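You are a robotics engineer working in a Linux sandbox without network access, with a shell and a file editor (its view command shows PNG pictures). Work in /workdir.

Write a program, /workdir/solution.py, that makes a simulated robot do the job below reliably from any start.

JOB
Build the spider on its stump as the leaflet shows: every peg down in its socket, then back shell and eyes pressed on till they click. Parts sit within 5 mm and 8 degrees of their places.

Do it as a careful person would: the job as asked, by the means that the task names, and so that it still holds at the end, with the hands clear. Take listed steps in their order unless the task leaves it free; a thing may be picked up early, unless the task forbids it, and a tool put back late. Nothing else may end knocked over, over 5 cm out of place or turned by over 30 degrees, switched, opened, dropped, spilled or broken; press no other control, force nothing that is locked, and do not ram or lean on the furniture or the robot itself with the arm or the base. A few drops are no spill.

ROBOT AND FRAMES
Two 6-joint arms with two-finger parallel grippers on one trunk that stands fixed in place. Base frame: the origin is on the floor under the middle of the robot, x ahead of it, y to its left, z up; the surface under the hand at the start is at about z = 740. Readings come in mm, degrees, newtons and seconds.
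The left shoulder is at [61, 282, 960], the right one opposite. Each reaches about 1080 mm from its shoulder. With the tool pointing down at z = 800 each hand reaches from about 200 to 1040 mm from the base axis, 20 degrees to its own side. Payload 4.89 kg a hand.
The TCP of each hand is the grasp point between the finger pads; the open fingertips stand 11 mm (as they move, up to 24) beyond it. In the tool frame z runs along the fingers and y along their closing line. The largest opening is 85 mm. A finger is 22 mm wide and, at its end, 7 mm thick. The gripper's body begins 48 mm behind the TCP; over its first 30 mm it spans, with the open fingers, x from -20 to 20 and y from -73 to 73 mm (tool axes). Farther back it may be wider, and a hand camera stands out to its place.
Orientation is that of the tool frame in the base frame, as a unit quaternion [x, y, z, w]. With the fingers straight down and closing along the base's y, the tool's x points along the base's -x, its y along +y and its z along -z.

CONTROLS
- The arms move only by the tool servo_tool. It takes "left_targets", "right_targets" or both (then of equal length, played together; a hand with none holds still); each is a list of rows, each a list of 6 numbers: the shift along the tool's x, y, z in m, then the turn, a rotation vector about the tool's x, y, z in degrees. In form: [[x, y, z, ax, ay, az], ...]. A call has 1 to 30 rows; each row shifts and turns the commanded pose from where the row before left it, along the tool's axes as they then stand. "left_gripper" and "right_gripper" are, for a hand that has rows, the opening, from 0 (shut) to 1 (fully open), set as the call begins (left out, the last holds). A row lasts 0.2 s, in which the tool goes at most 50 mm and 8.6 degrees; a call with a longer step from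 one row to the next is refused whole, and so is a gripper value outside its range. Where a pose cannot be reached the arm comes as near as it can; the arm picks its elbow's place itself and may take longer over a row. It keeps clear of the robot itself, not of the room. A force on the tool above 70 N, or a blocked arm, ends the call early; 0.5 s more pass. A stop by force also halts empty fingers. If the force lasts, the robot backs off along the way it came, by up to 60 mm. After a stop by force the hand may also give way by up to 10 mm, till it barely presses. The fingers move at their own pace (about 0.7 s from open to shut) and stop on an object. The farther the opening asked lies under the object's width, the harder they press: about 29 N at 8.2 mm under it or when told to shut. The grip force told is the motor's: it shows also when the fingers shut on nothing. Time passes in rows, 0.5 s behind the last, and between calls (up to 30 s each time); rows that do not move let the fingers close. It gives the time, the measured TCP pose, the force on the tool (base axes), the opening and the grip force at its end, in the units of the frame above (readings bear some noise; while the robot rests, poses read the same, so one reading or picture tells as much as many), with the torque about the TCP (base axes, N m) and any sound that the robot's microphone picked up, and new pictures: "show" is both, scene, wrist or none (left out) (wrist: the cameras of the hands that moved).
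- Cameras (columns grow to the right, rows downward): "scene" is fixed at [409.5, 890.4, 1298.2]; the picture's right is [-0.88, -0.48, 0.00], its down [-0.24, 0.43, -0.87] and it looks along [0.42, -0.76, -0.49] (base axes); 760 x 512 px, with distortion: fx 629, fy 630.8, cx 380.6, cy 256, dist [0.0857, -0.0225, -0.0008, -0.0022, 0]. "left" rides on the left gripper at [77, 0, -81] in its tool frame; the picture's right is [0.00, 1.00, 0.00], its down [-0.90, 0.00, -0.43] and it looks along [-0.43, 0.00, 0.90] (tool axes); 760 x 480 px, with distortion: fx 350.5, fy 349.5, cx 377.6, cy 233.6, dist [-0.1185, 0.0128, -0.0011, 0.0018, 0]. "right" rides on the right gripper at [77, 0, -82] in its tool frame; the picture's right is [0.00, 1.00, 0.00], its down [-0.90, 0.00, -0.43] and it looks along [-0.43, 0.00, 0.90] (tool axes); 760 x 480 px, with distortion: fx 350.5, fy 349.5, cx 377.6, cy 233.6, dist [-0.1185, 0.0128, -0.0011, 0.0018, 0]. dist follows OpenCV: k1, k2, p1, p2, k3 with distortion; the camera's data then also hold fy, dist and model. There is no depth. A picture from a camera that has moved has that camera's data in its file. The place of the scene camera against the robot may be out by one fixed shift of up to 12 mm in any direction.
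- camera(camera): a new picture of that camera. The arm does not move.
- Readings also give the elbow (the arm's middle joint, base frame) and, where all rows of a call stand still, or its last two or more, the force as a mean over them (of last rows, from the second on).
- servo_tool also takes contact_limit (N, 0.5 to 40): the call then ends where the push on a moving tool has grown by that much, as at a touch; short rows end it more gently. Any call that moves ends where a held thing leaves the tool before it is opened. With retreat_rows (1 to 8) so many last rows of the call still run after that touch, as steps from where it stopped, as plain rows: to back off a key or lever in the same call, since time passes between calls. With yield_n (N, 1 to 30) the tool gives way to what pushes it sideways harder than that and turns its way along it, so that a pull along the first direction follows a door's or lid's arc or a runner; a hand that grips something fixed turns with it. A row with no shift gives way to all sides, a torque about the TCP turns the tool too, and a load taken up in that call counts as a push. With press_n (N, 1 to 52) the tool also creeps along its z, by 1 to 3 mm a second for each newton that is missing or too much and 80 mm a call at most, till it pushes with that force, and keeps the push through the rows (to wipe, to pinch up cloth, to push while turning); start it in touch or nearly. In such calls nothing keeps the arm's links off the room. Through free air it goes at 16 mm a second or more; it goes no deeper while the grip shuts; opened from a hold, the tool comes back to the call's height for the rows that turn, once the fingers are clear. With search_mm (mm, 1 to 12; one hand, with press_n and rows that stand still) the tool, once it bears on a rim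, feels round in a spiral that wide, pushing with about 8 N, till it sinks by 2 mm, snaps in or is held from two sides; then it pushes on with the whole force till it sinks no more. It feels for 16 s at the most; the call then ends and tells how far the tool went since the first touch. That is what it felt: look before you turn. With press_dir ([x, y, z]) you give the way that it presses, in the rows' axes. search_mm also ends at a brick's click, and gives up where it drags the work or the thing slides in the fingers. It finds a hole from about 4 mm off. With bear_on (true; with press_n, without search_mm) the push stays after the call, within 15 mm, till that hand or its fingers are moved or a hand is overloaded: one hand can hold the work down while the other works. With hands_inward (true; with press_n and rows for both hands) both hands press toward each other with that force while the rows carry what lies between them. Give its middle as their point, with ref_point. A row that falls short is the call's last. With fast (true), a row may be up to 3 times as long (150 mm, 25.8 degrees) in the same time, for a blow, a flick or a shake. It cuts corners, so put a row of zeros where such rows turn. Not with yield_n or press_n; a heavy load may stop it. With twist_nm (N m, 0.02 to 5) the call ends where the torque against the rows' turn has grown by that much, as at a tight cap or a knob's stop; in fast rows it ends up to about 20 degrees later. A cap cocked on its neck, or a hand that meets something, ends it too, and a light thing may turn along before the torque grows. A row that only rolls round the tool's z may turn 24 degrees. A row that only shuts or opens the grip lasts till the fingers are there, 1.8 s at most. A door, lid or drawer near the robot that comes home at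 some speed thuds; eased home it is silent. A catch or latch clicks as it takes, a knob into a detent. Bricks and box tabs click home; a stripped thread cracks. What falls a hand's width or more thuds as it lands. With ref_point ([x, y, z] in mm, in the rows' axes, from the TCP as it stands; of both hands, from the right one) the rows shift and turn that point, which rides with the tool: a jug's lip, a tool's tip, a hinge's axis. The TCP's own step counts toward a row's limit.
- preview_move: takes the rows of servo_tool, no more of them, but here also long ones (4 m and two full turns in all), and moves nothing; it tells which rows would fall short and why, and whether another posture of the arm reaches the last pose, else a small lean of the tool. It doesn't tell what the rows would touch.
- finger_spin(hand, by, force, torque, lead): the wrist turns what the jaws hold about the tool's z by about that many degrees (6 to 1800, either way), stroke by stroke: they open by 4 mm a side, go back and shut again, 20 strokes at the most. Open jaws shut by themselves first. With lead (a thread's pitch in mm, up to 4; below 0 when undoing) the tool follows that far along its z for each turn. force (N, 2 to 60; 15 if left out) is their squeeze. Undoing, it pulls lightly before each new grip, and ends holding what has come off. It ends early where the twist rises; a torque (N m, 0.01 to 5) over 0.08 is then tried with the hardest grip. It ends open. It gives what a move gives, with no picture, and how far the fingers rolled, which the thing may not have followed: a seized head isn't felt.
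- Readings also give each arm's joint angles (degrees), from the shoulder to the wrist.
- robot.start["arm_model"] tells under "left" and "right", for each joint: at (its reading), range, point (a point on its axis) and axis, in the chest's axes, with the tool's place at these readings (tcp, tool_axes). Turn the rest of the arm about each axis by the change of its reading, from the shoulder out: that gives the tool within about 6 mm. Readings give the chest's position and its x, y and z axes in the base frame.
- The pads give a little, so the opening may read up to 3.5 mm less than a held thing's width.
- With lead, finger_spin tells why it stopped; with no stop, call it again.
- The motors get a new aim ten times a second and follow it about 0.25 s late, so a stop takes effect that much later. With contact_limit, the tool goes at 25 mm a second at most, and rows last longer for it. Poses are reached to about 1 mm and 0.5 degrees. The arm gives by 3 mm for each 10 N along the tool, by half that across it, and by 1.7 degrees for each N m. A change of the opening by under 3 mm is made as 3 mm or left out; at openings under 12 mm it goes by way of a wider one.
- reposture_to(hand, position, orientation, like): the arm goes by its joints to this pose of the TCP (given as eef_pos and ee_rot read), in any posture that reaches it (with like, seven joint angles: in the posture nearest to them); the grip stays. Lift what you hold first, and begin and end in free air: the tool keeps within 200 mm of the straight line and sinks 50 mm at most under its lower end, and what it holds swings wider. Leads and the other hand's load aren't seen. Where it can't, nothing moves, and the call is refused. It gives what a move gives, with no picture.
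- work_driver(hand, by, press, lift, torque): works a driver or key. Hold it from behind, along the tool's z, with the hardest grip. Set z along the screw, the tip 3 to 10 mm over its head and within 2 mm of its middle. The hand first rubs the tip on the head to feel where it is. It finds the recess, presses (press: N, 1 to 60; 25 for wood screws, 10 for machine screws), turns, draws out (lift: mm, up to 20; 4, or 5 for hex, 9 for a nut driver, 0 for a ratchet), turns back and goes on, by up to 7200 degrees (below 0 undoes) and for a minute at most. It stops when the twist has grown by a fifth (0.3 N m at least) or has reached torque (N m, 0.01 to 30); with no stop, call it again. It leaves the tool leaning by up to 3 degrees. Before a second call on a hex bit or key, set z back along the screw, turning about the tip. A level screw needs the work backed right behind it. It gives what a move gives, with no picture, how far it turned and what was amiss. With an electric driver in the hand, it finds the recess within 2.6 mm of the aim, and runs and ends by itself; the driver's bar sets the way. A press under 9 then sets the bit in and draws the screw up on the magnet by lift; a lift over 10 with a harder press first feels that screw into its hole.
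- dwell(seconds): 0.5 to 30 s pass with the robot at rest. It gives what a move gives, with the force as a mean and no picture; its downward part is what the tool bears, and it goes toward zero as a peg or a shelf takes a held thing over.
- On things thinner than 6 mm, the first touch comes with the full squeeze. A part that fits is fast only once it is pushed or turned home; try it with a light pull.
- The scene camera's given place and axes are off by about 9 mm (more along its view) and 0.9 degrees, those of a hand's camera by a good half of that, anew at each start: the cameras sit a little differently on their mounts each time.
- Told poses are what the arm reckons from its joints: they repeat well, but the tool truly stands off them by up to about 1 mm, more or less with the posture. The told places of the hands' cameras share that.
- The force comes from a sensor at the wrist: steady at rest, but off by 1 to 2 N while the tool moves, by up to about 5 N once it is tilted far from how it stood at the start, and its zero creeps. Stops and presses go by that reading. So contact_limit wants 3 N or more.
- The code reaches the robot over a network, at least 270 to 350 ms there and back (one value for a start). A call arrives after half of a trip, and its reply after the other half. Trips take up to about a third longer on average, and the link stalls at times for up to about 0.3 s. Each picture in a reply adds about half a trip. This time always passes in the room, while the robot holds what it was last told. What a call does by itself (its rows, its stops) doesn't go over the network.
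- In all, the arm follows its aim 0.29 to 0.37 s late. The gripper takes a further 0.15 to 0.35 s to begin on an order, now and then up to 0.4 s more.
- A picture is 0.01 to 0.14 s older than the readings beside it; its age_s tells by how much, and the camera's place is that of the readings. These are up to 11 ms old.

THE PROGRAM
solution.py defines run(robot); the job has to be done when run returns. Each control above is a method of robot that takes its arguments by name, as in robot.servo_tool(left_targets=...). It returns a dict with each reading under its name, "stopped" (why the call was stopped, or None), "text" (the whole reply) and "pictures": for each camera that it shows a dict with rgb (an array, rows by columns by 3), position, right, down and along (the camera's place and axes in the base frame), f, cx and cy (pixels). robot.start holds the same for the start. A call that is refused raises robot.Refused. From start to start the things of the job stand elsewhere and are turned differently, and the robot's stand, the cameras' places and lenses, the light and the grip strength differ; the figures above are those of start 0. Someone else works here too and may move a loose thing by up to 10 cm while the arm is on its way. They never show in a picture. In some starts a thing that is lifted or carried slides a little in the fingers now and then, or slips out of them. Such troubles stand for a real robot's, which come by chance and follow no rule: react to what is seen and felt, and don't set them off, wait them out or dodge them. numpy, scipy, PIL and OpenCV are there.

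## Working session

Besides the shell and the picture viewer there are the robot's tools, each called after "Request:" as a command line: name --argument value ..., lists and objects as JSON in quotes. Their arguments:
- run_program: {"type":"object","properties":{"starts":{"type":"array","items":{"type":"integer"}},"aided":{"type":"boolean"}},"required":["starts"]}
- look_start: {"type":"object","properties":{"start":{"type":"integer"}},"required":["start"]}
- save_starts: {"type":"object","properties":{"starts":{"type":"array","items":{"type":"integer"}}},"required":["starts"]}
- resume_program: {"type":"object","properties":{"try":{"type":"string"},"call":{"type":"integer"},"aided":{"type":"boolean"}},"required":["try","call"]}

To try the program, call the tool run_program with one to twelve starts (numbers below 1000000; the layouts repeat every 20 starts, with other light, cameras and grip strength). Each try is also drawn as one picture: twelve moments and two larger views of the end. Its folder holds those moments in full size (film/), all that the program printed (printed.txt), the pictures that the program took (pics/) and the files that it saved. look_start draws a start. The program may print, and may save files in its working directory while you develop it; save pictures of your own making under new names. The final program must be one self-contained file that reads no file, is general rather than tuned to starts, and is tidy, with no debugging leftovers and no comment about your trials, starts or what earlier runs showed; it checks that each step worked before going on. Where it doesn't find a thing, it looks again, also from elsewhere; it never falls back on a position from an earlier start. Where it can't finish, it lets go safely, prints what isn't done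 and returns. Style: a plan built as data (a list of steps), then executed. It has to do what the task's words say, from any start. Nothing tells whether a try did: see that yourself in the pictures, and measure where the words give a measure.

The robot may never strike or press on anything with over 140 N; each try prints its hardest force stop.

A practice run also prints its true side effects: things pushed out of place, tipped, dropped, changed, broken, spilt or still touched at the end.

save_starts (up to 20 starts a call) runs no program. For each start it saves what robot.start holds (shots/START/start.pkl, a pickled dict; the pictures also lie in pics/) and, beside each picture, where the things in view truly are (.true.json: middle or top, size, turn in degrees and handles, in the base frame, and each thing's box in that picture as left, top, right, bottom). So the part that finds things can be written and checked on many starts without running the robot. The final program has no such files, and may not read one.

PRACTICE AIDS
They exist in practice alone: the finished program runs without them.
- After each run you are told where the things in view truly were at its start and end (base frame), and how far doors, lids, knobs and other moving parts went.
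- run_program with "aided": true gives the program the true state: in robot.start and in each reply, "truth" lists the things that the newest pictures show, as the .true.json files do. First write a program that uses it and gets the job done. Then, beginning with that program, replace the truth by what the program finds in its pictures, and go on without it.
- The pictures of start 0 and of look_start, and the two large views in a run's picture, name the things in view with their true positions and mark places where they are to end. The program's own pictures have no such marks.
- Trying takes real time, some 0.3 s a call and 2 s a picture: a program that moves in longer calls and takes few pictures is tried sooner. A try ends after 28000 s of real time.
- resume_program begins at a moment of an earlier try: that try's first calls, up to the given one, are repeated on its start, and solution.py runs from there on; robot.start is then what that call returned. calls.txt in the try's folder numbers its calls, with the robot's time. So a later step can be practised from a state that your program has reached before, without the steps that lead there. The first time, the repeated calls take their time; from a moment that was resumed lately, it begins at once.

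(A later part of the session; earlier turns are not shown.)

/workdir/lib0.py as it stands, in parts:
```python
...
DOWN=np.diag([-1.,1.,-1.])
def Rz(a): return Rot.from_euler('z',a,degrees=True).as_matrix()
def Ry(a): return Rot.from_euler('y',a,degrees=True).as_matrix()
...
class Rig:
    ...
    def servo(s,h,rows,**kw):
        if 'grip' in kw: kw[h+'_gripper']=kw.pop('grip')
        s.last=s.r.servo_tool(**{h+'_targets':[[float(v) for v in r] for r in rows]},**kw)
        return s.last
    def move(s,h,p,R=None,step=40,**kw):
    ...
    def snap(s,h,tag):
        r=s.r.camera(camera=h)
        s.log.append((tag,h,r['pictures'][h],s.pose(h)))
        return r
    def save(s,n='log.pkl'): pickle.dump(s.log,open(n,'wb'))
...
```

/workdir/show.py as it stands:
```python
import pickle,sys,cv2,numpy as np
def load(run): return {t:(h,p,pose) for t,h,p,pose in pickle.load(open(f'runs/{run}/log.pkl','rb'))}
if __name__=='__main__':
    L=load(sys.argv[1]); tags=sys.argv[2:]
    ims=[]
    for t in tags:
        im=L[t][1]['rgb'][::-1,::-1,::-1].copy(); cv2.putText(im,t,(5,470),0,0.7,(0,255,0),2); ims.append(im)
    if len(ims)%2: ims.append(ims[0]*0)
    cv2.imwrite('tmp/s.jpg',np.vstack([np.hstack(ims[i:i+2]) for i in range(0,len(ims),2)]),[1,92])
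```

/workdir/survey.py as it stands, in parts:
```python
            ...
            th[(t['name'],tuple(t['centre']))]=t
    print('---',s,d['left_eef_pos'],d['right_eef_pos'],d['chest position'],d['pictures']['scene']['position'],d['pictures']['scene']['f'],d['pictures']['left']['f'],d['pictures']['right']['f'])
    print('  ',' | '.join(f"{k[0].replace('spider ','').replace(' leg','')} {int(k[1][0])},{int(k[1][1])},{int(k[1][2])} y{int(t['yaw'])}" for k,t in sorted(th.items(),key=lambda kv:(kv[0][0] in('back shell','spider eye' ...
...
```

View /workdir/tmp/s.jpg

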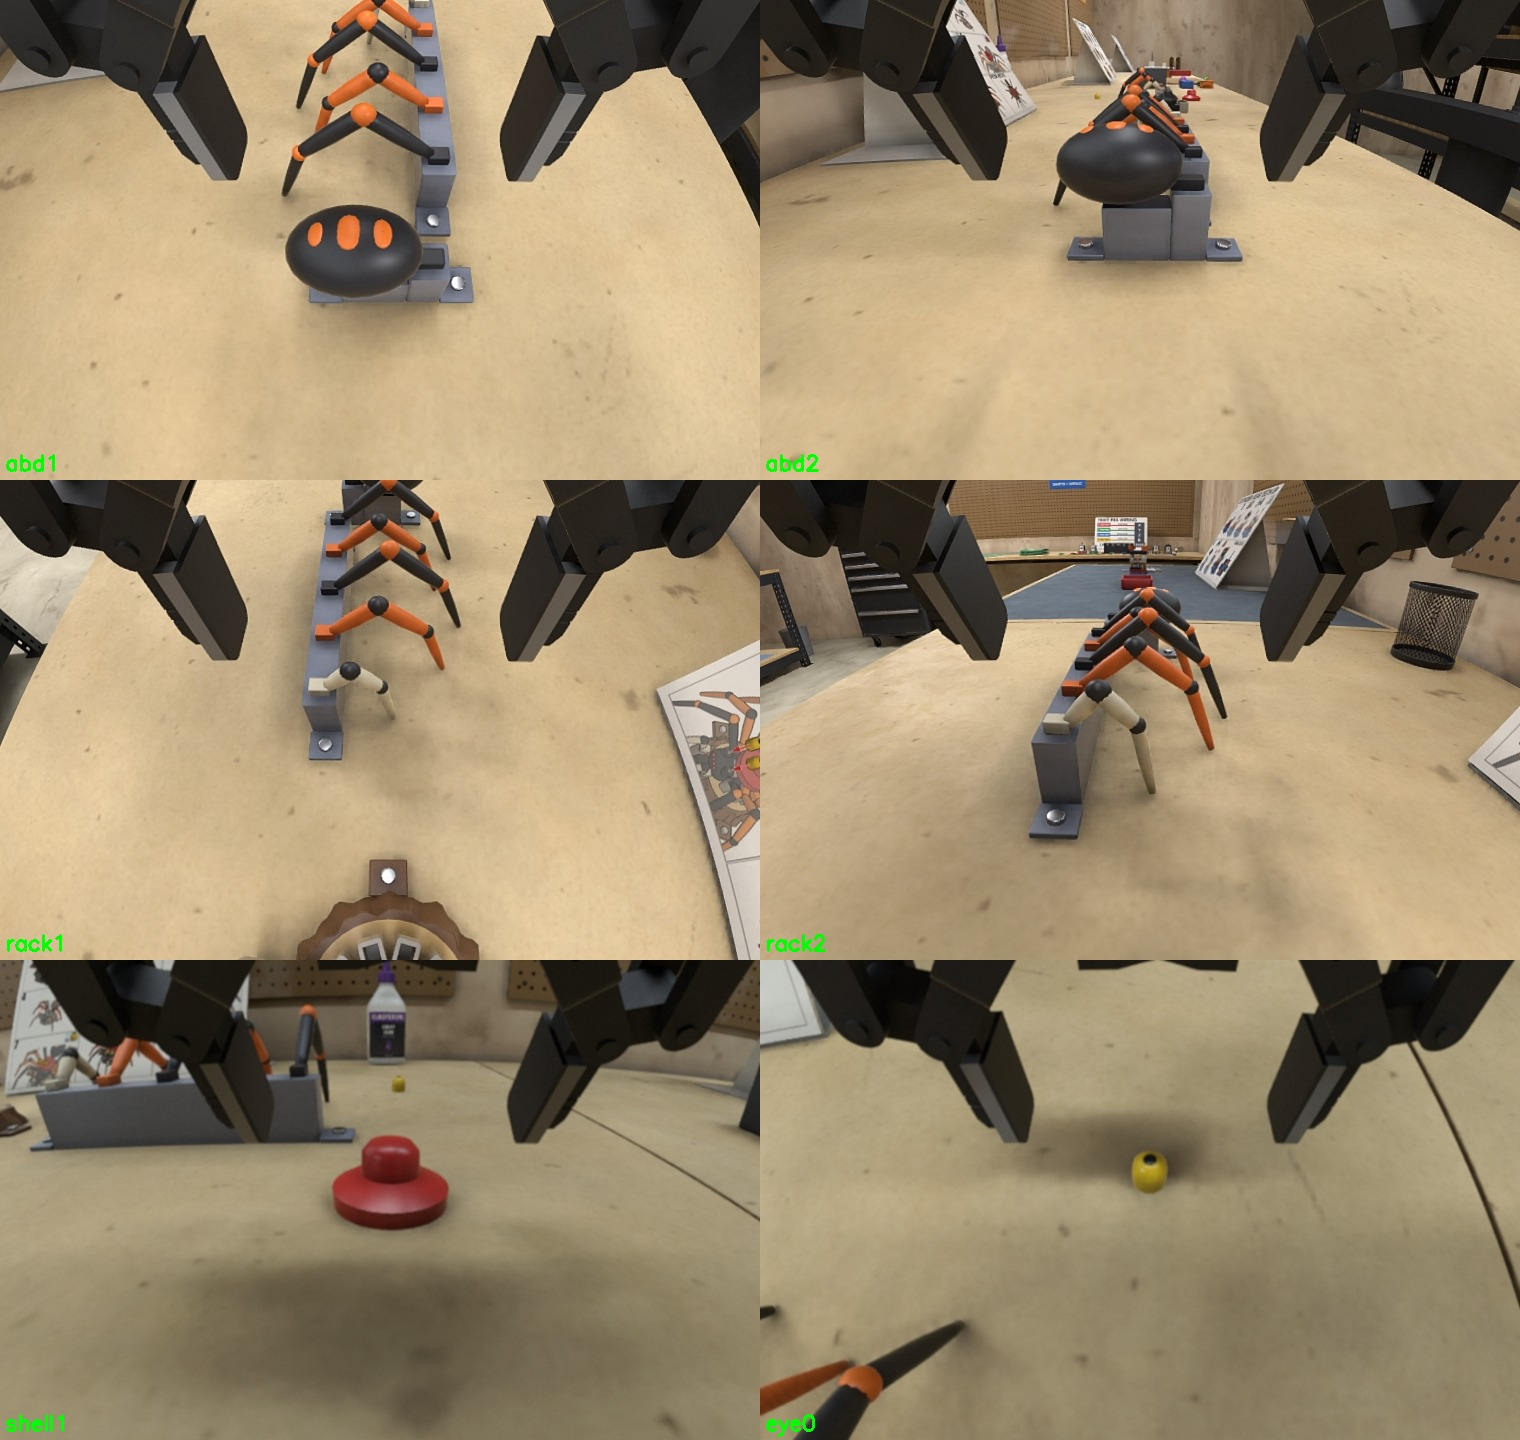

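View /workdir/runs/003_start0/film.png

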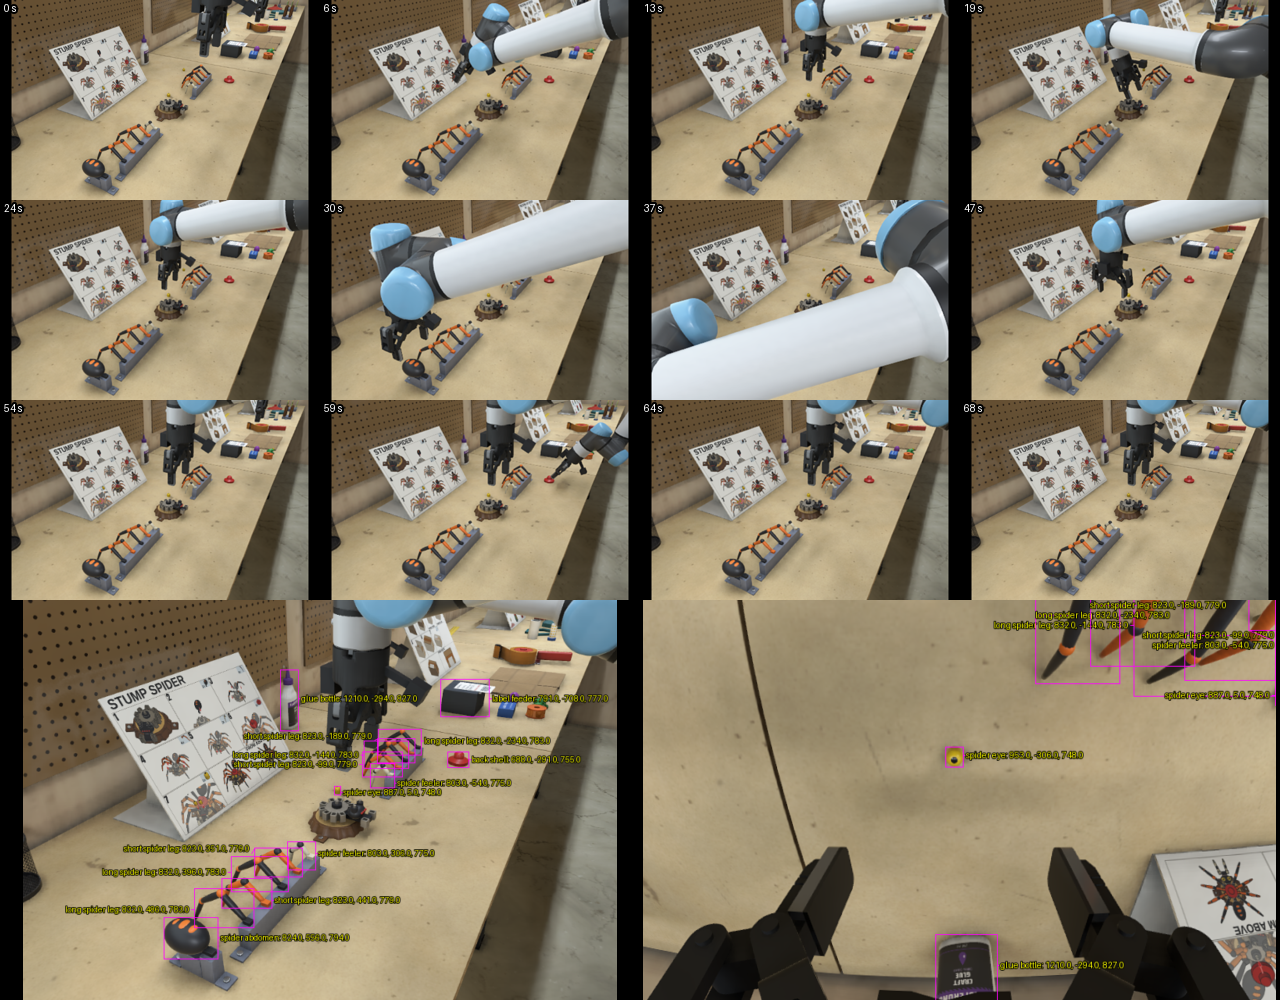

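```bash
cd /workdir; cat > geo.py <<'E'
import numpy as np,cv2,pickle
from scipy.spatial.transform import Rotation as Rot
from scipy.optimize import least_squares
from show import load
class Cam:
    def __init__(s,p,corr=None):
        s.p=p;s.rgb=p['rgb']
        s.K=np.array([[p['f'],0,p['cx']],[0,p['fy'],p['cy']],[0,0,1.]]);s.d=np.array(p['dist'],float)
        R=np.stack([p['right'],p['down'],p['along']],1);u,_,vt=np.linalg.svd(R);s.R0=u@vt;s.c0=np.array(p['position'],float)
        s.set(np.zeros(6) if corr is None else corr)
    def set(s,x):
        s.c=s.c0+s.R0@x[:3];s.R=s.R0@Rot.from_rotvec(x[3:6],degrees=True).as_matrix();return s
    def proj(s,P):
        q=(np.asarray(P,float)-s.c)@s.R
        x=q[...,0]/q[...,2];y=q[...,1]/q[...,2];r2=x*x+y*y;k1,k2,p1,p2,k3=s.d
        g=1+r2*(k1+r2*(k2+r2*k3))
        return np.stack([s.K[0,0]*(x*g+2*p1*x*y+p2*(r2+2*x*x))+s.K[0,2],s.K[1,1]*(y*g+p1*(r2+2*y*y)+2*p2*x*y)+s.K[1,2]],-1)
    def ray(s,uv):
        uv=np.asarray(uv,float).reshape(-1,1,2)
        n=cv2.undistortPointsIter(uv,s.K,s.d,None,None,(3,50,1e-9)).reshape(-1,2)
        d=np.c_[n,np.ones(len(n))]@s.R.T
        return d/np.linalg.norm(d,axis=1,keepdims=True)
    def onz(s,uv,z):
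        d=s.ray(uv);return s.c+d*((z-s.c[2])/d[:,2])[:,None]
    def plane(s,o,u,v,w,h,res):
        a=(np.arange(int(w*res))+.5)/res-w/2;b=(np.arange(int(h*res))+.5)/res-h/2
        P=np.asarray(o,float)+a[None,:,None]*np.asarray(u,float)+b[:,None,None]*np.asarray(v,float)
        m=s.proj(P).astype(np.float32)
        return cv2.remap(s.rgb,m[...,0],m[...,1],cv2.INTER_CUBIC)
def tri(cams,uvs):
    A=np.zeros((3,3));b=np.zeros(3)
    for c,uv in zip(cams,uvs):
        d=c.ray(uv)[0];M=np.eye(3)-np.outer(d,d);A+=M;b+=M@c.c
    return np.linalg.solve(A,b)
def grid(im,u0,v0,du,dv,w,h,res,step=10):
    im=im[:,:,::-1].copy();o=im.copy()
    for k in range(-2000,2000,step):
        x=((k-u0)*du+w/2)*res-.5
        if 0<x<im.shape[1]: cv2.line(o,(int(round(x)),0),(int(round(x)),im.shape[0]),(255,255,0),1);cv2.putText(im,str(k),(int(x)+2,12),0,.4,(0,0,255),1);cv2.putText(o,str(k),(int(x)+2,12),0,.4,(0,0,255),1)
        y=((k-v0)*dv+h/2)*res-.5
        if 0<y<im.shape[0]: cv2.line(o,(0,int(round(y))),(im.shape[1],int(round(y))),(255,255,0),1);cv2.putText(im,str(k),(2,int(y)-2),0,.4,(0,0,255),1);cv2.putText(o,str(k),(2,int(y)-2),0,.4,(0,0,255),1)
    return cv2.addWeighted(im,.65,o,.35,0)
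E
cat > ba0.py <<'E'
from geo import *
L=load('003_start0')
tags=[t for t in L if L[t][0]=='left']
cams={t:Cam(L[t][1]) for t in tags}
for t in tags[:6]:
    p,R=L[t][2];c=cams[t];print(t,np.round(R.T@(c.c0-p),2),np.round(Rot.from_matrix(R.T@c.R0).as_rotvec(degrees=True),2))
# match table texture in rectified views
sift=cv2.SIFT_create(contrastThreshold=0.01)
F={}
for t in tags:
    c=cams[t];g=cv2.cvtColor(c.rgb,cv2.COLOR_RGB2GRAY)
    g=cv2.resize(g,None,fx=2,fy=2,interpolation=cv2.INTER_CUBIC)
    k,d=sift.detectAndCompute(g,None);F[t]=((np.array([q.pt for q in k])+.5)/2-.5-0.125,d)
M=[]
bf=cv2.BFMatcher()
for i,a in enumerate(tags):
    for b in tags[i+1:]:
        n=0
        for m,m2 in bf.knnMatch(F[a][1],F[b][1],k=2):
            if m.distance<0.7*m2.distance:
                ua,ub=F[a][0][m.queryIdx],F[b][0][m.trainIdx]
                if np.linalg.norm(ua-ub)<3: continue
                P=tri([cams[a],cams[b]],[ua,ub])
                if 720<P[2]<1000 and np.linalg.norm(cams[a].proj(P)-ua)<15 and np.linalg.norm(cams[b].proj(P)-ub)<15: M.append((a,b,ua,ub));n+=1
        if n>8:print(a,b,n,end='; ')
import collections
G=collections.defaultdict(list)
for a,b,ua,ub in M:G[a,b].append((ua,ub))
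G={k:np.array(v) for k,v in G.items() if len(v)>8}
def res(x):
    for i,t in enumerate(tags): cams[t].set(x[:6]+x[6+6*i:12+6*i])
    r=[]
    for (a,b),v in G.items():
        da=cams[a].ray(v[:,0]);db=cams[b].ray(v[:,1]);t=cams[b].c-cams[a].c;t/=np.linalg.norm(t)
        e=np.einsum('ij,ij->i',np.cross(da,db),np.tile(t,(len(da),1)))/np.sqrt((np.cross(da,t)**2).sum(1)+(np.cross(db,t)**2).sum(1))
        r.append(e*350/0.5)
    r.append(x[6:]/np.tile([.2,.2,.2,.04,.04,.04],len(tags)))
    return np.concatenate(r)
s=least_squares(res,np.zeros(6+6*len(tags)),loss='cauchy')
print();print(np.round(s.x.reshape(-1,6),2),np.median(abs(s.fun)))
np.save('tmp/c0.npy',s.x[:6])
E
python3 ba0.py
```

```text
leaf0 [ 76.27   0.7  -81.13] [-20.15 -20.04  88.36]
leaf1 [ 76.89   1.19 -80.8 ] [-20.1  -20.07  88.38]
leaf2 [ 76.26   0.97 -81.37] [-20.08 -19.9   88.44]
leaf3 [ 76.47   1.42 -81.94] [-19.99 -19.99  88.43]
leaf4 [ 76.64   1.   -81.71] [-19.95 -19.88  88.42]
st0 [ 76.3    0.51 -82.2 ] [-19.87 -19.76  88.31]
leaf0 leaf1 596; leaf0 leaf2 367; leaf0 leaf3 299; leaf0 leaf4 259; leaf0 st0 201; leaf0 st1 64; leaf0 st2 22; leaf0 st3 10; leaf0 st4 274; leaf0 rack0 80; leaf0 abd0 10; leaf0 rack1 53; leaf0 rack2 12; leaf1 leaf2 812; leaf1 leaf3 674; leaf1 leaf4 508; leaf1 st0 347; leaf1 st1 94; leaf1 st2 28; leaf1 st4 459; leaf1 rack0 70; leaf1 abd1 26; leaf1 rack1 133; leaf1 rack2 19; leaf2 leaf3 808; leaf2 leaf4 681; leaf2 st0 289; leaf2 st1 102; leaf2 st2 30; leaf2 st4 356; leaf2 rack0 95; leaf2 abd2 11; leaf2 rack1 178; leaf2 rack2 40; leaf3 leaf4 908; leaf3 st0 371; leaf3 st1 124; leaf3 st2 18; leaf3 st4 414; leaf3 rack0 91; leaf3 abd2 11; leaf3 rack1 173; leaf3 rack2 35; leaf4 st0 288; leaf4 st1 123; leaf4 st2 32; leaf4 st4 328; leaf4 rack0 82; leaf4 abd2 13; leaf4 rack1 171; leaf4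 rack2 33; st0 st1 241; st0 st2 102; st0 st3 74; st0 st4 290; st0 rack0 72; st0 abd0 9; st0 rack1 133; st0 rack2 17; st1 st2 241; st1 st3 93; st1 st4 74; st1 rack0 35; st1 rack1 90; st2 st3 57; st2 rack1 15; st2 rack2 11; st3 st4 12; st3 rack1 12; st3 rack2 12; st4 rack0 63; st4 abd2 11; st4 rack1 73; rack0 abd0 15; rack0 rack1 96; abd0 abd1 31; abd0 rack1 10; abd2 rack2 9; rack1 rack2 33; 
[[-3.15  1.6   4.01  0.07  0.13 -0.34]
 [-0.1  -0.12 -0.03 -0.01  0.01 -0.01]
 [ 0.02  0.02 -0.12 -0.02 -0.   -0.01]
 [ 0.03 -0.07  0.07 -0.01 -0.01 -0.01]
 [-0.09  0.04  0.23 -0.03  0.   -0.  ]
 [ 0.24  0.11  0.03 -0.02 -0.01 -0.01]
 [ 0.03  0.17  0.08  0.01  0.01  0.01]
 [-0.06 -0.05 -0.09  0.02  0.    0.  ]
 [-0.09 -0.01 -0.1   0.01  0.01  0.01]
 [ 0.05  0.01  0.09  0.02 -0.01  0.01]
 [ 0.11 -0.1   0.28 -0.01  0.02 -0.  ]
 [-0.09 -0.28 -0.07  0.02 -0.03  0.02]
 [ 0.02  0.06 -0.05  0.   -0.   -0.01]
 [ 0.02  0.01 -0.03 -0.    0.01  0.  ]
 [ 0.    0.06 -0.04 -0.04 -0.   -0.01]
 [-0.05  0.05  0.04  0.06  0.01  0.  ]
 [ 0.08 -0.02 -0.01  0.   -0.01  0.  ]] 0.19306812481300115
```

```bash
cd /workdir; cat > m1.py <<'E'
from geo import *
L=load('003_start0');c0=np.load('tmp/c0.npy')
C={t:Cam(L[t][1],c0) for t in L if L[t][0]=='left'}
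# find z of best agreement around rear sockets
for name,o in [('rear',(830,126)),('side',(808,156)),('feel',(742,141)),('table',(740,60))]:
    best=[]
    for z in np.arange(735,790,.25):
        ims=[cv2.cvtColor(C[t].plane([o[0],o[1],z],[0,-1,0],[-1,0,0],16 if name!='table' else 40,16 if name!='table' else 40,4),cv2.COLOR_RGB2GRAY).astype(float) for t in('st1','st2','st3','st0')]
        best.append((np.mean([np.corrcoef(a.ravel(),b.ravel())[0,1] for a in ims for b in ims]),z))
    print(name,max(best))
z=775
ims=[grid(C[t].plane([790,126,z],[0,-1,0],[-1,0,0],90,130,8),126,790,-1,-1,90,130,8) for t in('st2','st3')]
cv2.imwrite('tmp/z.jpg',np.hstack(ims),[1,92])
E
python3 m1.py
```

```text
rear (np.float64(0.9065720999739457), np.float64(789.75))
side (np.float64(0.9302751250863955), np.float64(782.5))
feel (np.float64(0.7968113168169315), np.float64(776.75))
table (np.float64(0.5112448461403387), np.float64(735.0))
```

View /workdir/tmp/z.jpg

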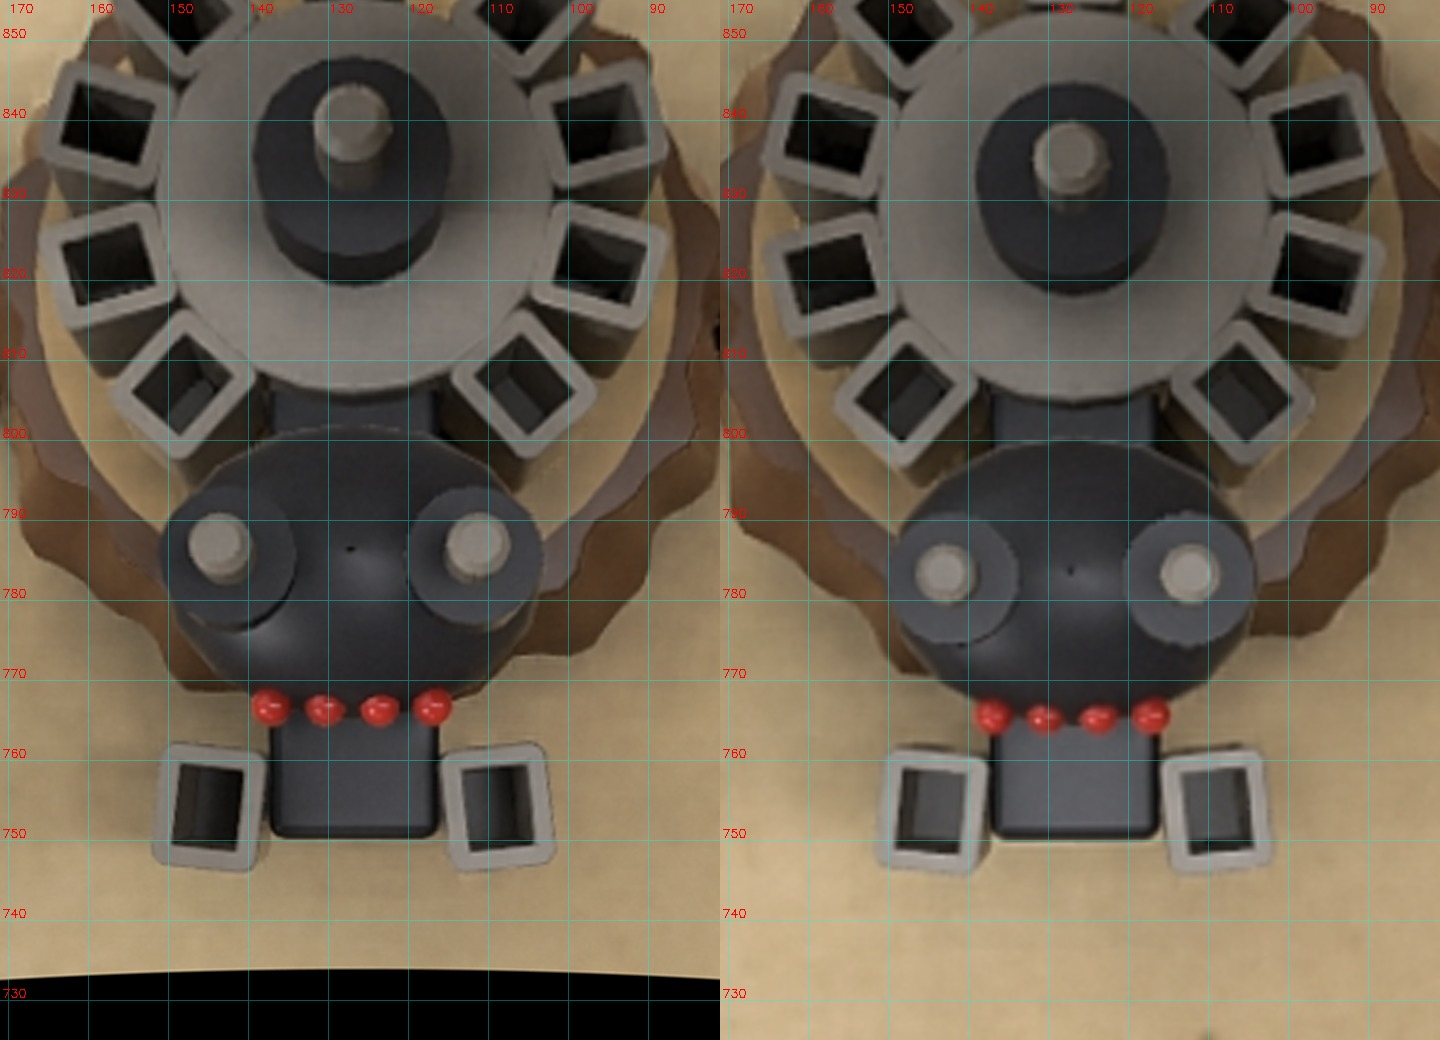

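```bash
cd /workdir; cat > edge.py <<'E'
from geo import *
from scipy.ndimage import map_coordinates,gaussian_filter
def gray(c,s=0.6):
    if not hasattr(c,'g'): c.g=gaussian_filter(c.rgb.astype(np.float32).mean(2),s)
    return c.g
def find(c,P,N,sign,reach,minc=6):
    uv=c.proj(P);n=c.proj(P+0.1*N)-uv
    T=np.cross(N,[0,0,1.]);t=c.proj(P+0.1*T)-uv;t/=np.linalg.norm(t,axis=1,keepdims=True)
    m=np.c_[-t[:,1],t[:,0]];m*=np.sign((m*n).sum(1))[:,None]
    s=np.arange(-reach-.5,reach+.51,.25)
    q=uv[:,None]+s[None,:,None]*m[:,None]
    v=map_coordinates(gray(c),[q[...,1],q[...,0]],order=3,mode='nearest')
    g=(v[:,4:]-v[:,:-4]);g=np.where(sign[:,None]==0,abs(g),g*sign[:,None]);s=s[2:-2]
    k=g[:,1:-1].argmax(1)+1;i=np.arange(len(k));a,b,d=g[i,k-1],g[i,k],g[i,k+1]
    ok=(b>minc)&(b>=a)&(b>=d)
    off=s[k]+.25*.5*(a-d)/np.minimum(a-2*b+d,-1e-6)
    return uv+off[:,None]*m,m,ok
def rect(c,ang,a,b,z,n=4,fr=.6):
    u=np.array([np.cos(np.radians(ang)),np.sin(np.radians(ang)),0]);v=np.array([-u[1],u[0],0]);c=np.array([c[0],c[1],z])
    P=[];N=[]
    for f in np.linspace(-fr,fr,n):
        for d,e,p,q in((u,v,a,b),(-u,v,a,b),(v,u,b,a),(-v,u,b,a)):
            P.append(c+d*p/2+e*f*q/2);N.append(d)
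    return np.array(P),np.array(N)
def circ(c,r,z,n=24):
    a=np.arange(n)*2*np.pi/n;N=np.c_[np.cos(a),np.sin(a),0*a]
    return np.array([c[0],c[1],z])+r*N,N
def fit(cams,model,x0,reaches=(4,3,2,1.5,1.5),prior=None):
    x=np.array(x0,float)
    for r in reaches:
        P,N,S=model(x);obs=[find(c,P,N,S,r) for c in cams]
        def res(x):
            P=model(x)[0];return np.concatenate([((c.proj(P)-q)*m).sum(1)[ok] for c,(q,m,ok) in zip(cams,obs)])
        s=least_squares(res,x,loss='cauchy',f_scale=.4);x=s.x
    return x,np.median(abs(s.fun)),len(s.fun)
E
cat > m2.py <<'E'
from edge import *
L=load('003_start0');c0=np.load('tmp/c0.npy')
C={t:Cam(L[t][1],c0) for t in L if L[t][0]=='left'}
cams=[C[t] for t in('st0','st1','st2','st3')]
def sock(x):
    a=rect(x[:2],x[2],x[3],x[4],x[5],6);return a[0],a[1],np.ones(len(a[0]))
np.set_printoptions(precision=2,suppress=True)
out=[]
for ang in(0,40,75,105,140,-40,-75,-105,-140):
    x,e,n=fit(cams,sock,[826+30*np.cos(np.radians(ang)),127+30*np.sin(np.radians(ang)),ang,9,7.5,781]);print(ang,x,e,n);out.append(x)
for s in(1,-1):
    x,e,n=fit(cams,sock,[754,127+17*s,180-5*s,10,7.5,776]);print(x,e,n);out.append(x)
o=np.array(out)
s=least_squares(lambda p:np.hypot(o[:9,0]-p[0],o[:9,1]-p[1])-p[2],[826,127,30]);print(s.x,s.fun,np.degrees(np.arctan2(o[:,1]-s.x[1],o[:,0]-s.x[0])),o[9:,:2]-s.x[:2])
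ims=[]
for t in('st2','st3'):
    im=grid(C[t].plane([805,126,o[:9,5].mean()],[0,-1,0],[-1,0,0],90,130,8),126,805,-1,-1,90,130,8);ims.append(im)
cv2.imwrite('tmp/z.jpg',np.hstack(ims),[1,92])
E
python3 m2.py
```

```text
0 [854.89 126.63  -0.02  10.49   7.46 782.51] 0.11034827570397501 69
40 [848.9  146.78  42.02   9.72   7.68 782.7 ] 0.08188363441715432 96
75 [834.79 155.61  74.18   9.69   7.7  782.71] 0.10275985080165902 96
105 [818.03 155.49 105.53   9.55   7.72 783.09] 0.1091822905619117 96
140 [804.   146.71 138.18   9.6    7.77 783.04] 0.09629026743135934 96
-40 [848.89 106.46 -41.86   9.73   7.65 782.75] 0.07617336274976513 96
-75 [835.07  97.53 -74.19   9.71   7.68 782.26] 0.09813564204299627 96
-105 [ 818.37   97.59 -105.73    9.65    7.68  782.37] 0.12290918577047047 96
-140 [ 804.16  106.49 -138.34    9.69    7.68  782.54] 0.10938039387161157 96
[754.22 143.72 173.75   9.68   7.69 782.92] 0.15684173150733682 96
[754.24 109.51 185.81   9.79   7.89 782.07] 0.16308966468686695 96
[826.07 126.59  30.01] [-1.19  0.47  0.3  -0.01 -0.14  0.42  0.41  0.   -0.27] [   0.08   41.48   73.27  105.54  137.65  -41.42  -72.8  -104.87 -137.46
  166.59 -166.62] [[-71.85  17.13]
 [-71.83 -17.08]]
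```

View /workdir/tmp/z.jpg

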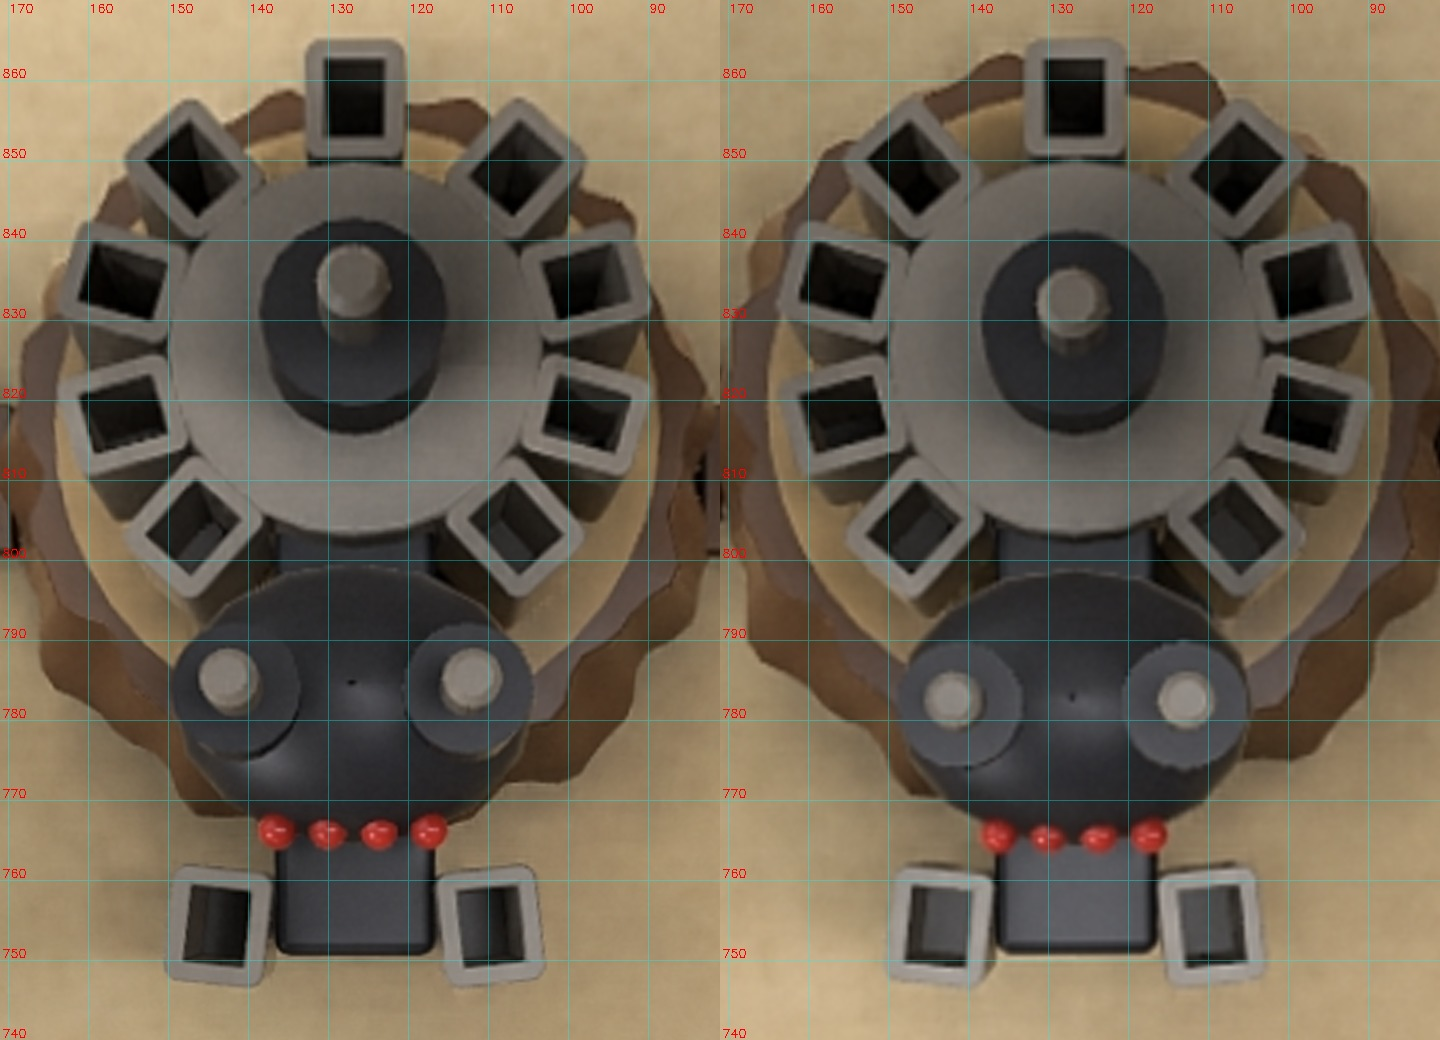

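```bash
cd /workdir; cat > m3.py <<'E'
from edge import *
L=load('003_start0');c0=np.load('tmp/c0.npy')
C={t:Cam(L[t][1],c0) for t in L if L[t][0]=='left'}
cams=[C[t] for t in('st0','st1','st2','st3')]
np.set_printoptions(precision=2,suppress=True)
def sock(sg):
    def f(x):
        a=rect(x[:2],x[2],x[3],x[4],x[5],6);return a[0],a[1],sg*np.ones(len(a[0]))
    return f
print(fit(cams,sock(1),[857.5,126.6,0,9.7,7.7,782.5]))
def cm(sg):
    def f(x):
        a=circ(x[:2],x[2],x[3]);return a[0],a[1],sg*np.ones(len(a[0]))
    return f
print('stud',fit(cams,cm(-1),[826.5,126.6,4,796],(3,2,2,1.5)))
print('boss',fit(cams,cm(1),[826.5,126.6,11,789],(3,2,2,1.5)))
for s in(1,-1):
    print('eyestud',fit(cams,cm(-1),[782.5,126.6+14*s,3.2,796],(3,2,2,1.5)))
    print('eyeboss',fit(cams,cm(-1),[782.5,126.6+14*s,7.5,790],(3,2,2,1.5)))
a=grid(C['rack2'].plane([825,306,785],[1,0,0],[0,0,-1],140,100,5),825,785,1,-1,140,100,5)
b=grid(C['rack2'].plane([825,351,785],[1,0,0],[0,0,-1],140,100,5),825,785,1,-1,140,100,5)
c=grid(C['abd1'].plane([825,486,785],[1,0,0],[0,0,-1],140,100,5),825,785,1,-1,140,100,5)
d=grid(C['abd2'].plane([825,556,785],[1,0,0],[0,0,-1],140,100,5),825,785,1,-1,140,100,5)
e=grid(C['st4'].plane([782.5,126,785],[0,-1,0],[0,0,-1],140,100,5),126,785,-1,-1,140,100,5)
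f=grid(C['st4'].plane([826.5,126,785],[0,-1,0],[0,0,-1],140,100,5),126,785,-1,-1,140,100,5)
cv2.imwrite('tmp/z.jpg',np.vstack([np.hstack([a,b]),np.hstack([c,d]),np.hstack([e,f])]),[1,92])
E
python3 m3.py
```

```text
(array([857.54, 126.63,   0.35,   9.73,   7.47, 782.9 ]), np.float64(0.1270249436671854), 96)
stud (array([826.32, 126.61,   4.03, 796.49]), np.float64(0.1451496533505547), 96)
boss (array([826.33, 126.58,  11.01, 790.56]), np.float64(0.15544770603630775), 63)
eyestud (array([780.25, 139.23,   3.  , 804.95]), np.float64(0.14956491771610397), 96)
eyeboss (array([780.32, 139.31,   7.03, 799.61]), np.float64(0.23184670956121384), 55)
eyestud (array([780.34, 114.09,   3.02, 804.5 ]), np.float64(0.1312738507129005), 95)
eyeboss (array([780.14, 114.09,   7.  , 800.43]), np.float64(0.20028291954565125), 67)
```

View /workdir/tmp/z.jpg

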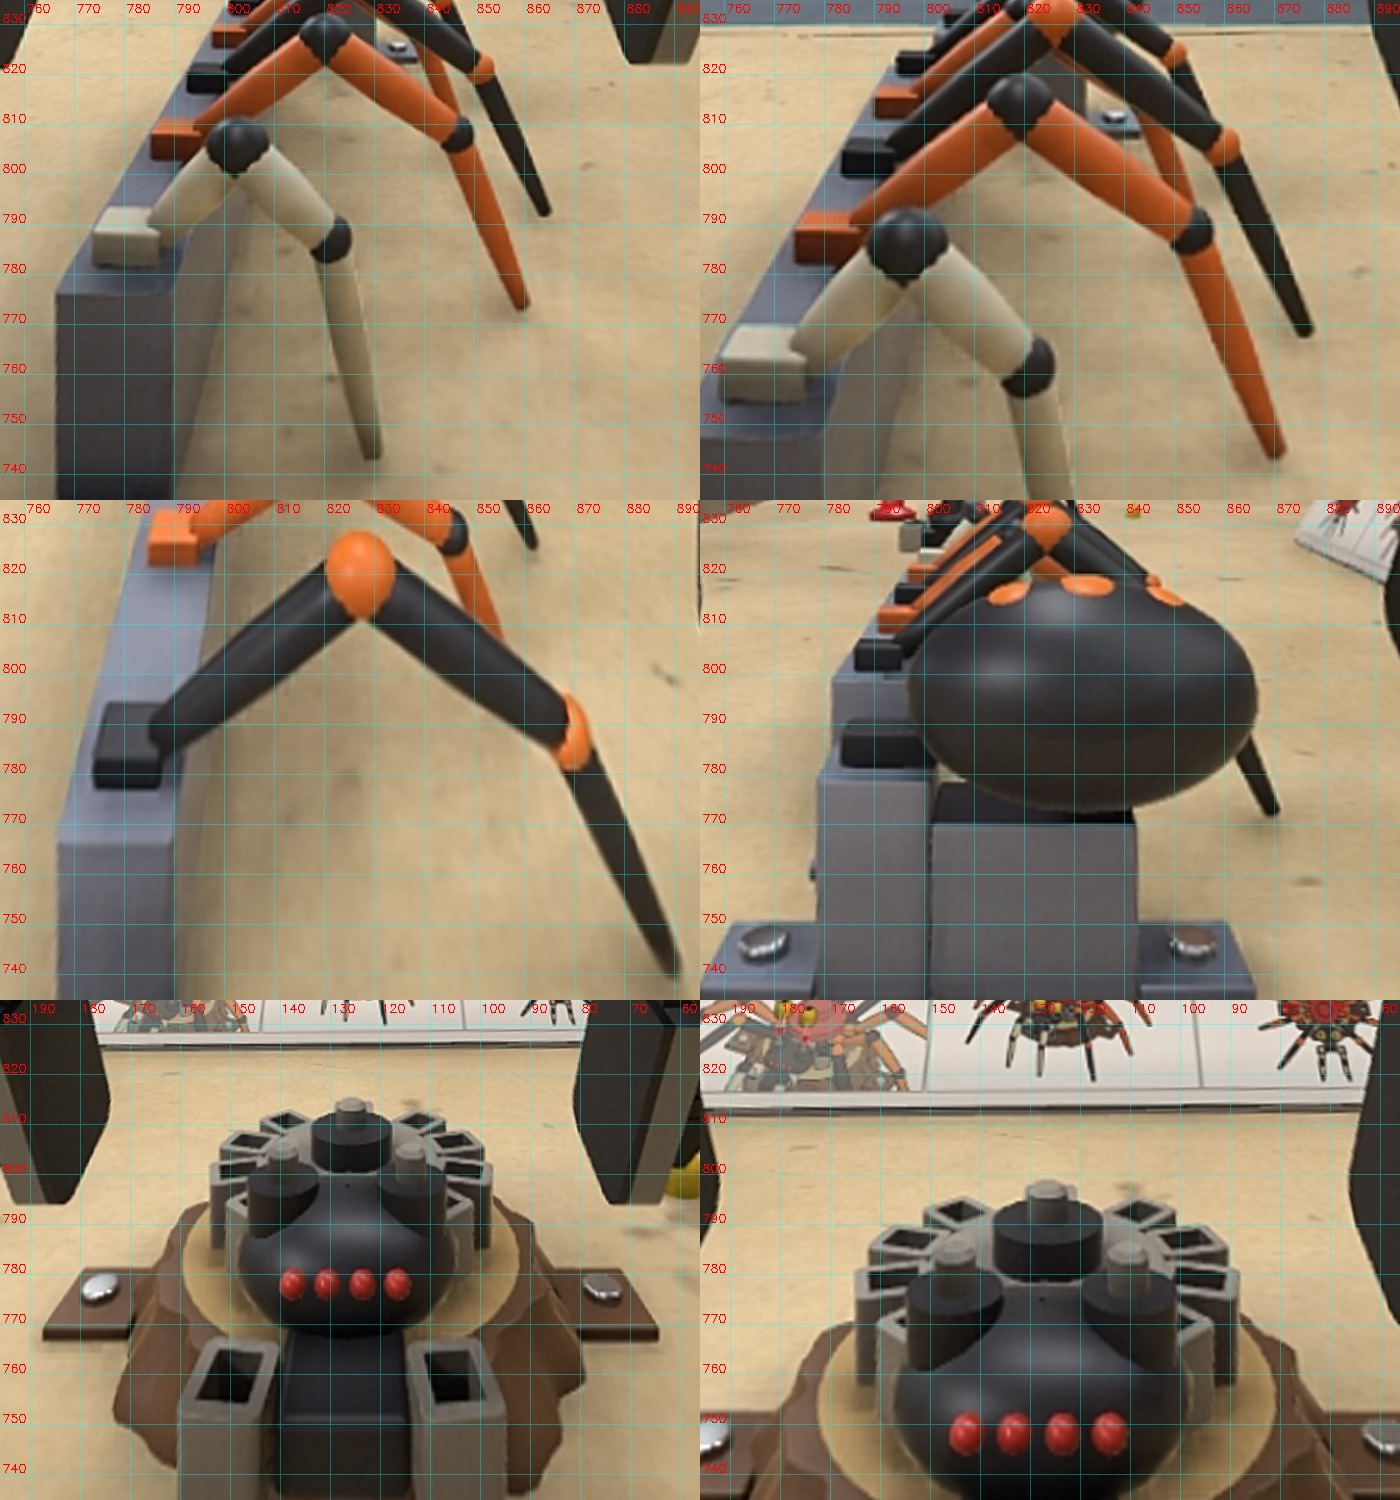

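```bash
cd /workdir; cat lib0.py > solution.py; cat >> solution.py <<'E'
def run(robot):
    g=Rig(robot)
    h='left'
    def pr(tag,r):
        print(tag,r['time_s'],r.get(h+'_eef_pos'),r.get(h+'_ee_rot'),r.get(h+'_contact_force'),r.get(h+'_torque'),r.get(h+'_width'),r.get(h+'_finger_force'),r['stopped'],r['pictures'][h]['position'] if h in r.get('pictures',{}) else '')
    def tr(r,n='leg'):
        for t in r.get('truth',[]):
            if n in t['name'] and (t['yaw']!=0 or t['tilt']!=1 or t['centre'][2]>784): print('   ',t)
    g.move(h,[827,396,900],DOWN,grip=0.3); pr('a',g.last)
    r=g.snap(h,'w30');print({k:v for k,v in r.items() if k not in('pictures','truth','text')}, r['text'][:300]); pr('cam',r)
    for i in range(3): pr('zero',g.servo(h,[[0]*6]))
    pr('dwell',robot.dwell(seconds=1))
    for i in range(2):
        pr('+x',g.servo(h,[[.02,0,0,0,0,0]]));pr('-x',g.servo(h,[[-.02,0,0,0,0,0]]))
    for i in range(2):
        pr('+x0',g.servo(h,[[.02,0,0,0,0,0],[0]*6,[0]*6]));pr('-x0',g.servo(h,[[-.02,0,0,0,0,0],[0]*6,[0]*6]))
    for i in range(4): pr('+.2',g.servo(h,[[.0002,0,0,0,0,0],[0]*6,[0]*6]))
    # right hand as side observer
    g.move('right',[700,-100,950],Rz(90)@DOWN)
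    g.move('right',[800,170,900],Rz(90)@Ry(-55)@DOWN)
    g.move(h,[827,396,850],DOWN)
    g.move(h,[827,396,816],DOWN);g.snap(h,'pre');g.snap('right','preR')
    pr('close',g.servo(h,[[0]*6]*5,grip=0.0));g.snap(h,'closed');tr(g.snap('right','closedR'))
    g.move(h,[827,396,840],DOWN,step=6);pr('up',g.last)
    g.move(h,[827,300,900],DOWN);g.snap(h,'held');tr(g.snap('right','heldR'))
    g.move('right',[800,220,880],Rz(90)@Ry(-55)@DOWN);tr(g.snap('right','heldR2'))
    g.move('right',[700,0,950],Rz(90)@DOWN)
    g.move('right',[600,-300,950],DOWN)
    a=42;u=Rz(a)@[1,0,0];p=np.array([826,126,816])+77*u
    g.move(h,p+[0,0,60],Rz(a)@DOWN)
    g.move(h,p+[0,0,20],Rz(a)@DOWN);tr(g.snap(h,'above'))
    r=g.move(h,p+[0,0,-2],Rz(a)@DOWN,step=3,contact_limit=5);print(r['text']);tr(g.snap(h,'in'))
    pr('open',g.servo(h,[[0]*6]*4,grip=0.25));tr(g.snap(h,'rel'))
    g.move(h,p+[0,0,60],Rz(a)@DOWN);tr(g.snap(h,'after'))
    g.save()
E
```

```text
(no output)
```

Request:
run_program --starts '[0]' --aided true

```text
start 0: the program crashed; ended at 3 s after 2 calls; force stops 0; side effects: none; picture: runs/004_start0/film.png
truly, at the start (base frame, mm): long spider leg middle [832.0, 396.0, 783.0], turned 0.0 degrees; long spider leg middle [832.0, 486.0, 783.0], turned 0.0 degrees; long spider leg middle [832.0, -144.0, 783.0], turned 0.0 degrees; long spider leg middle [832.0, -234.0, 783.0], turned 0.0 degrees; short spider leg middle [823.0, 351.0, 779.0], turned 0.0 degrees; short spider leg middle [823.0, 441.0, 779.0], turned 0.0 degrees; short spider leg middle [823.0, -99.0, 779.0], turned 0.0 degrees; short spider leg middle [823.0, -189.0, 779.0], turned 0.0 degrees; spider feeler middle [803.0, 306.0, 775.0], turned 0.0 degrees; spider feeler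 middle [803.0, -54.0, 775.0], turned 0.0 degrees; spider abdomen middle [824.0, 556.0, 794.0], turned 0.0 degrees; back shell middle [688.0, -291.0, 755.0], turned -36.0 degrees; spider eye middle [953.0, -306.0, 748.0], turned -24.0 degrees; spider eye middle [887.0, 5.0, 748.0], turned -48.0 degrees
truly, at the end (base frame, mm): long spider leg middle [832.0, 396.0, 783.0], turned 0.0 degrees; long spider leg middle [832.0, 486.0, 783.0], turned 0.0 degrees; long spider leg middle [832.0, -144.0, 783.0], turned 0.0 degrees; long spider leg middle [832.0, -234.0, 783.0], turned 0.0 degrees; short spider leg middle [823.0, 351.0, 779.0], turned 0.0 degrees; short spider leg middle [823.0, 441.0, 779.0], turned 0.0 degrees; short spider leg middle [823.0, -99.0, 779.0], turned 0.0 degrees; short spider leg middle [823.0, -189.0, 779.0], turned 0.0 degrees; spider feeler middle [803.0, 306.0, 775.0], turned 0.0 degrees; spider feeler middle [803.0, -54.0, 775.0], turned 0.0 degrees; spider abdomen middle [824.0, 556.0, 794.0], turned 0.0 degrees; back shell middle [688.0, -291.0, 755.0], turned -36.0 degrees; spider eye middle [953.0, -306.0, 748.0], turned -24.0 degrees; spider eye middle [887.0, 5.0, 748.0], turned -48.0 degrees; spider leaflet middle [1155.0, 125.0, 873.0], turned -89.0 degrees; pen pot middle [1200.0, 576.0, 789.0], turned -90.0 degrees
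left err [0.1 0.1 0.5] [ 0.11 -0.11 -0.11] None [-0.5, -0.1, 0.3] 25.7 2.5 [-8.2, 42.3, 0.0, 67.3, 109.8, 90.1, -8.3]
a 2.5 [827.1, 396.1, 900.5] [0.001, 1.0, 0.001, 0.001] [-0.5, -0.1, 0.3] [0.0, -0.08, 0.01] 25.7 0.1 None 
{'stopped': None, 'taken': ''} taken
Traceback (most recent call last):
  File "solution.py", line 53, in run
    r=g.snap(h,'w30');print({k:v for k,v in r.items() if k not in('pictures','truth','text')}, r['text'][:300]); pr('cam',r)
                                                                                                                 ~~^^^^^^^^^
  File "solution.py", line 48, in pr
    print(tag,r['time_s'],r.get(h+'_eef_pos'),r.get(h+'_ee_rot'),r.get(h+'_contact_force'),r.get(h+'_torque'),r.get(h+'_width'),r.get(h+'_finger_force'),r['stopped'],r['pictures'][h]['position'] if h in r.get('pictures',{}) else '')
              ~^^^^^^^^^^
KeyError: 'time_s'
```

```bash
cd /workdir; sed -i "s/print(tag,r\['time_s'\]/print(tag,r.get('time_s')/" solution.py
```

```text
(no output)
```

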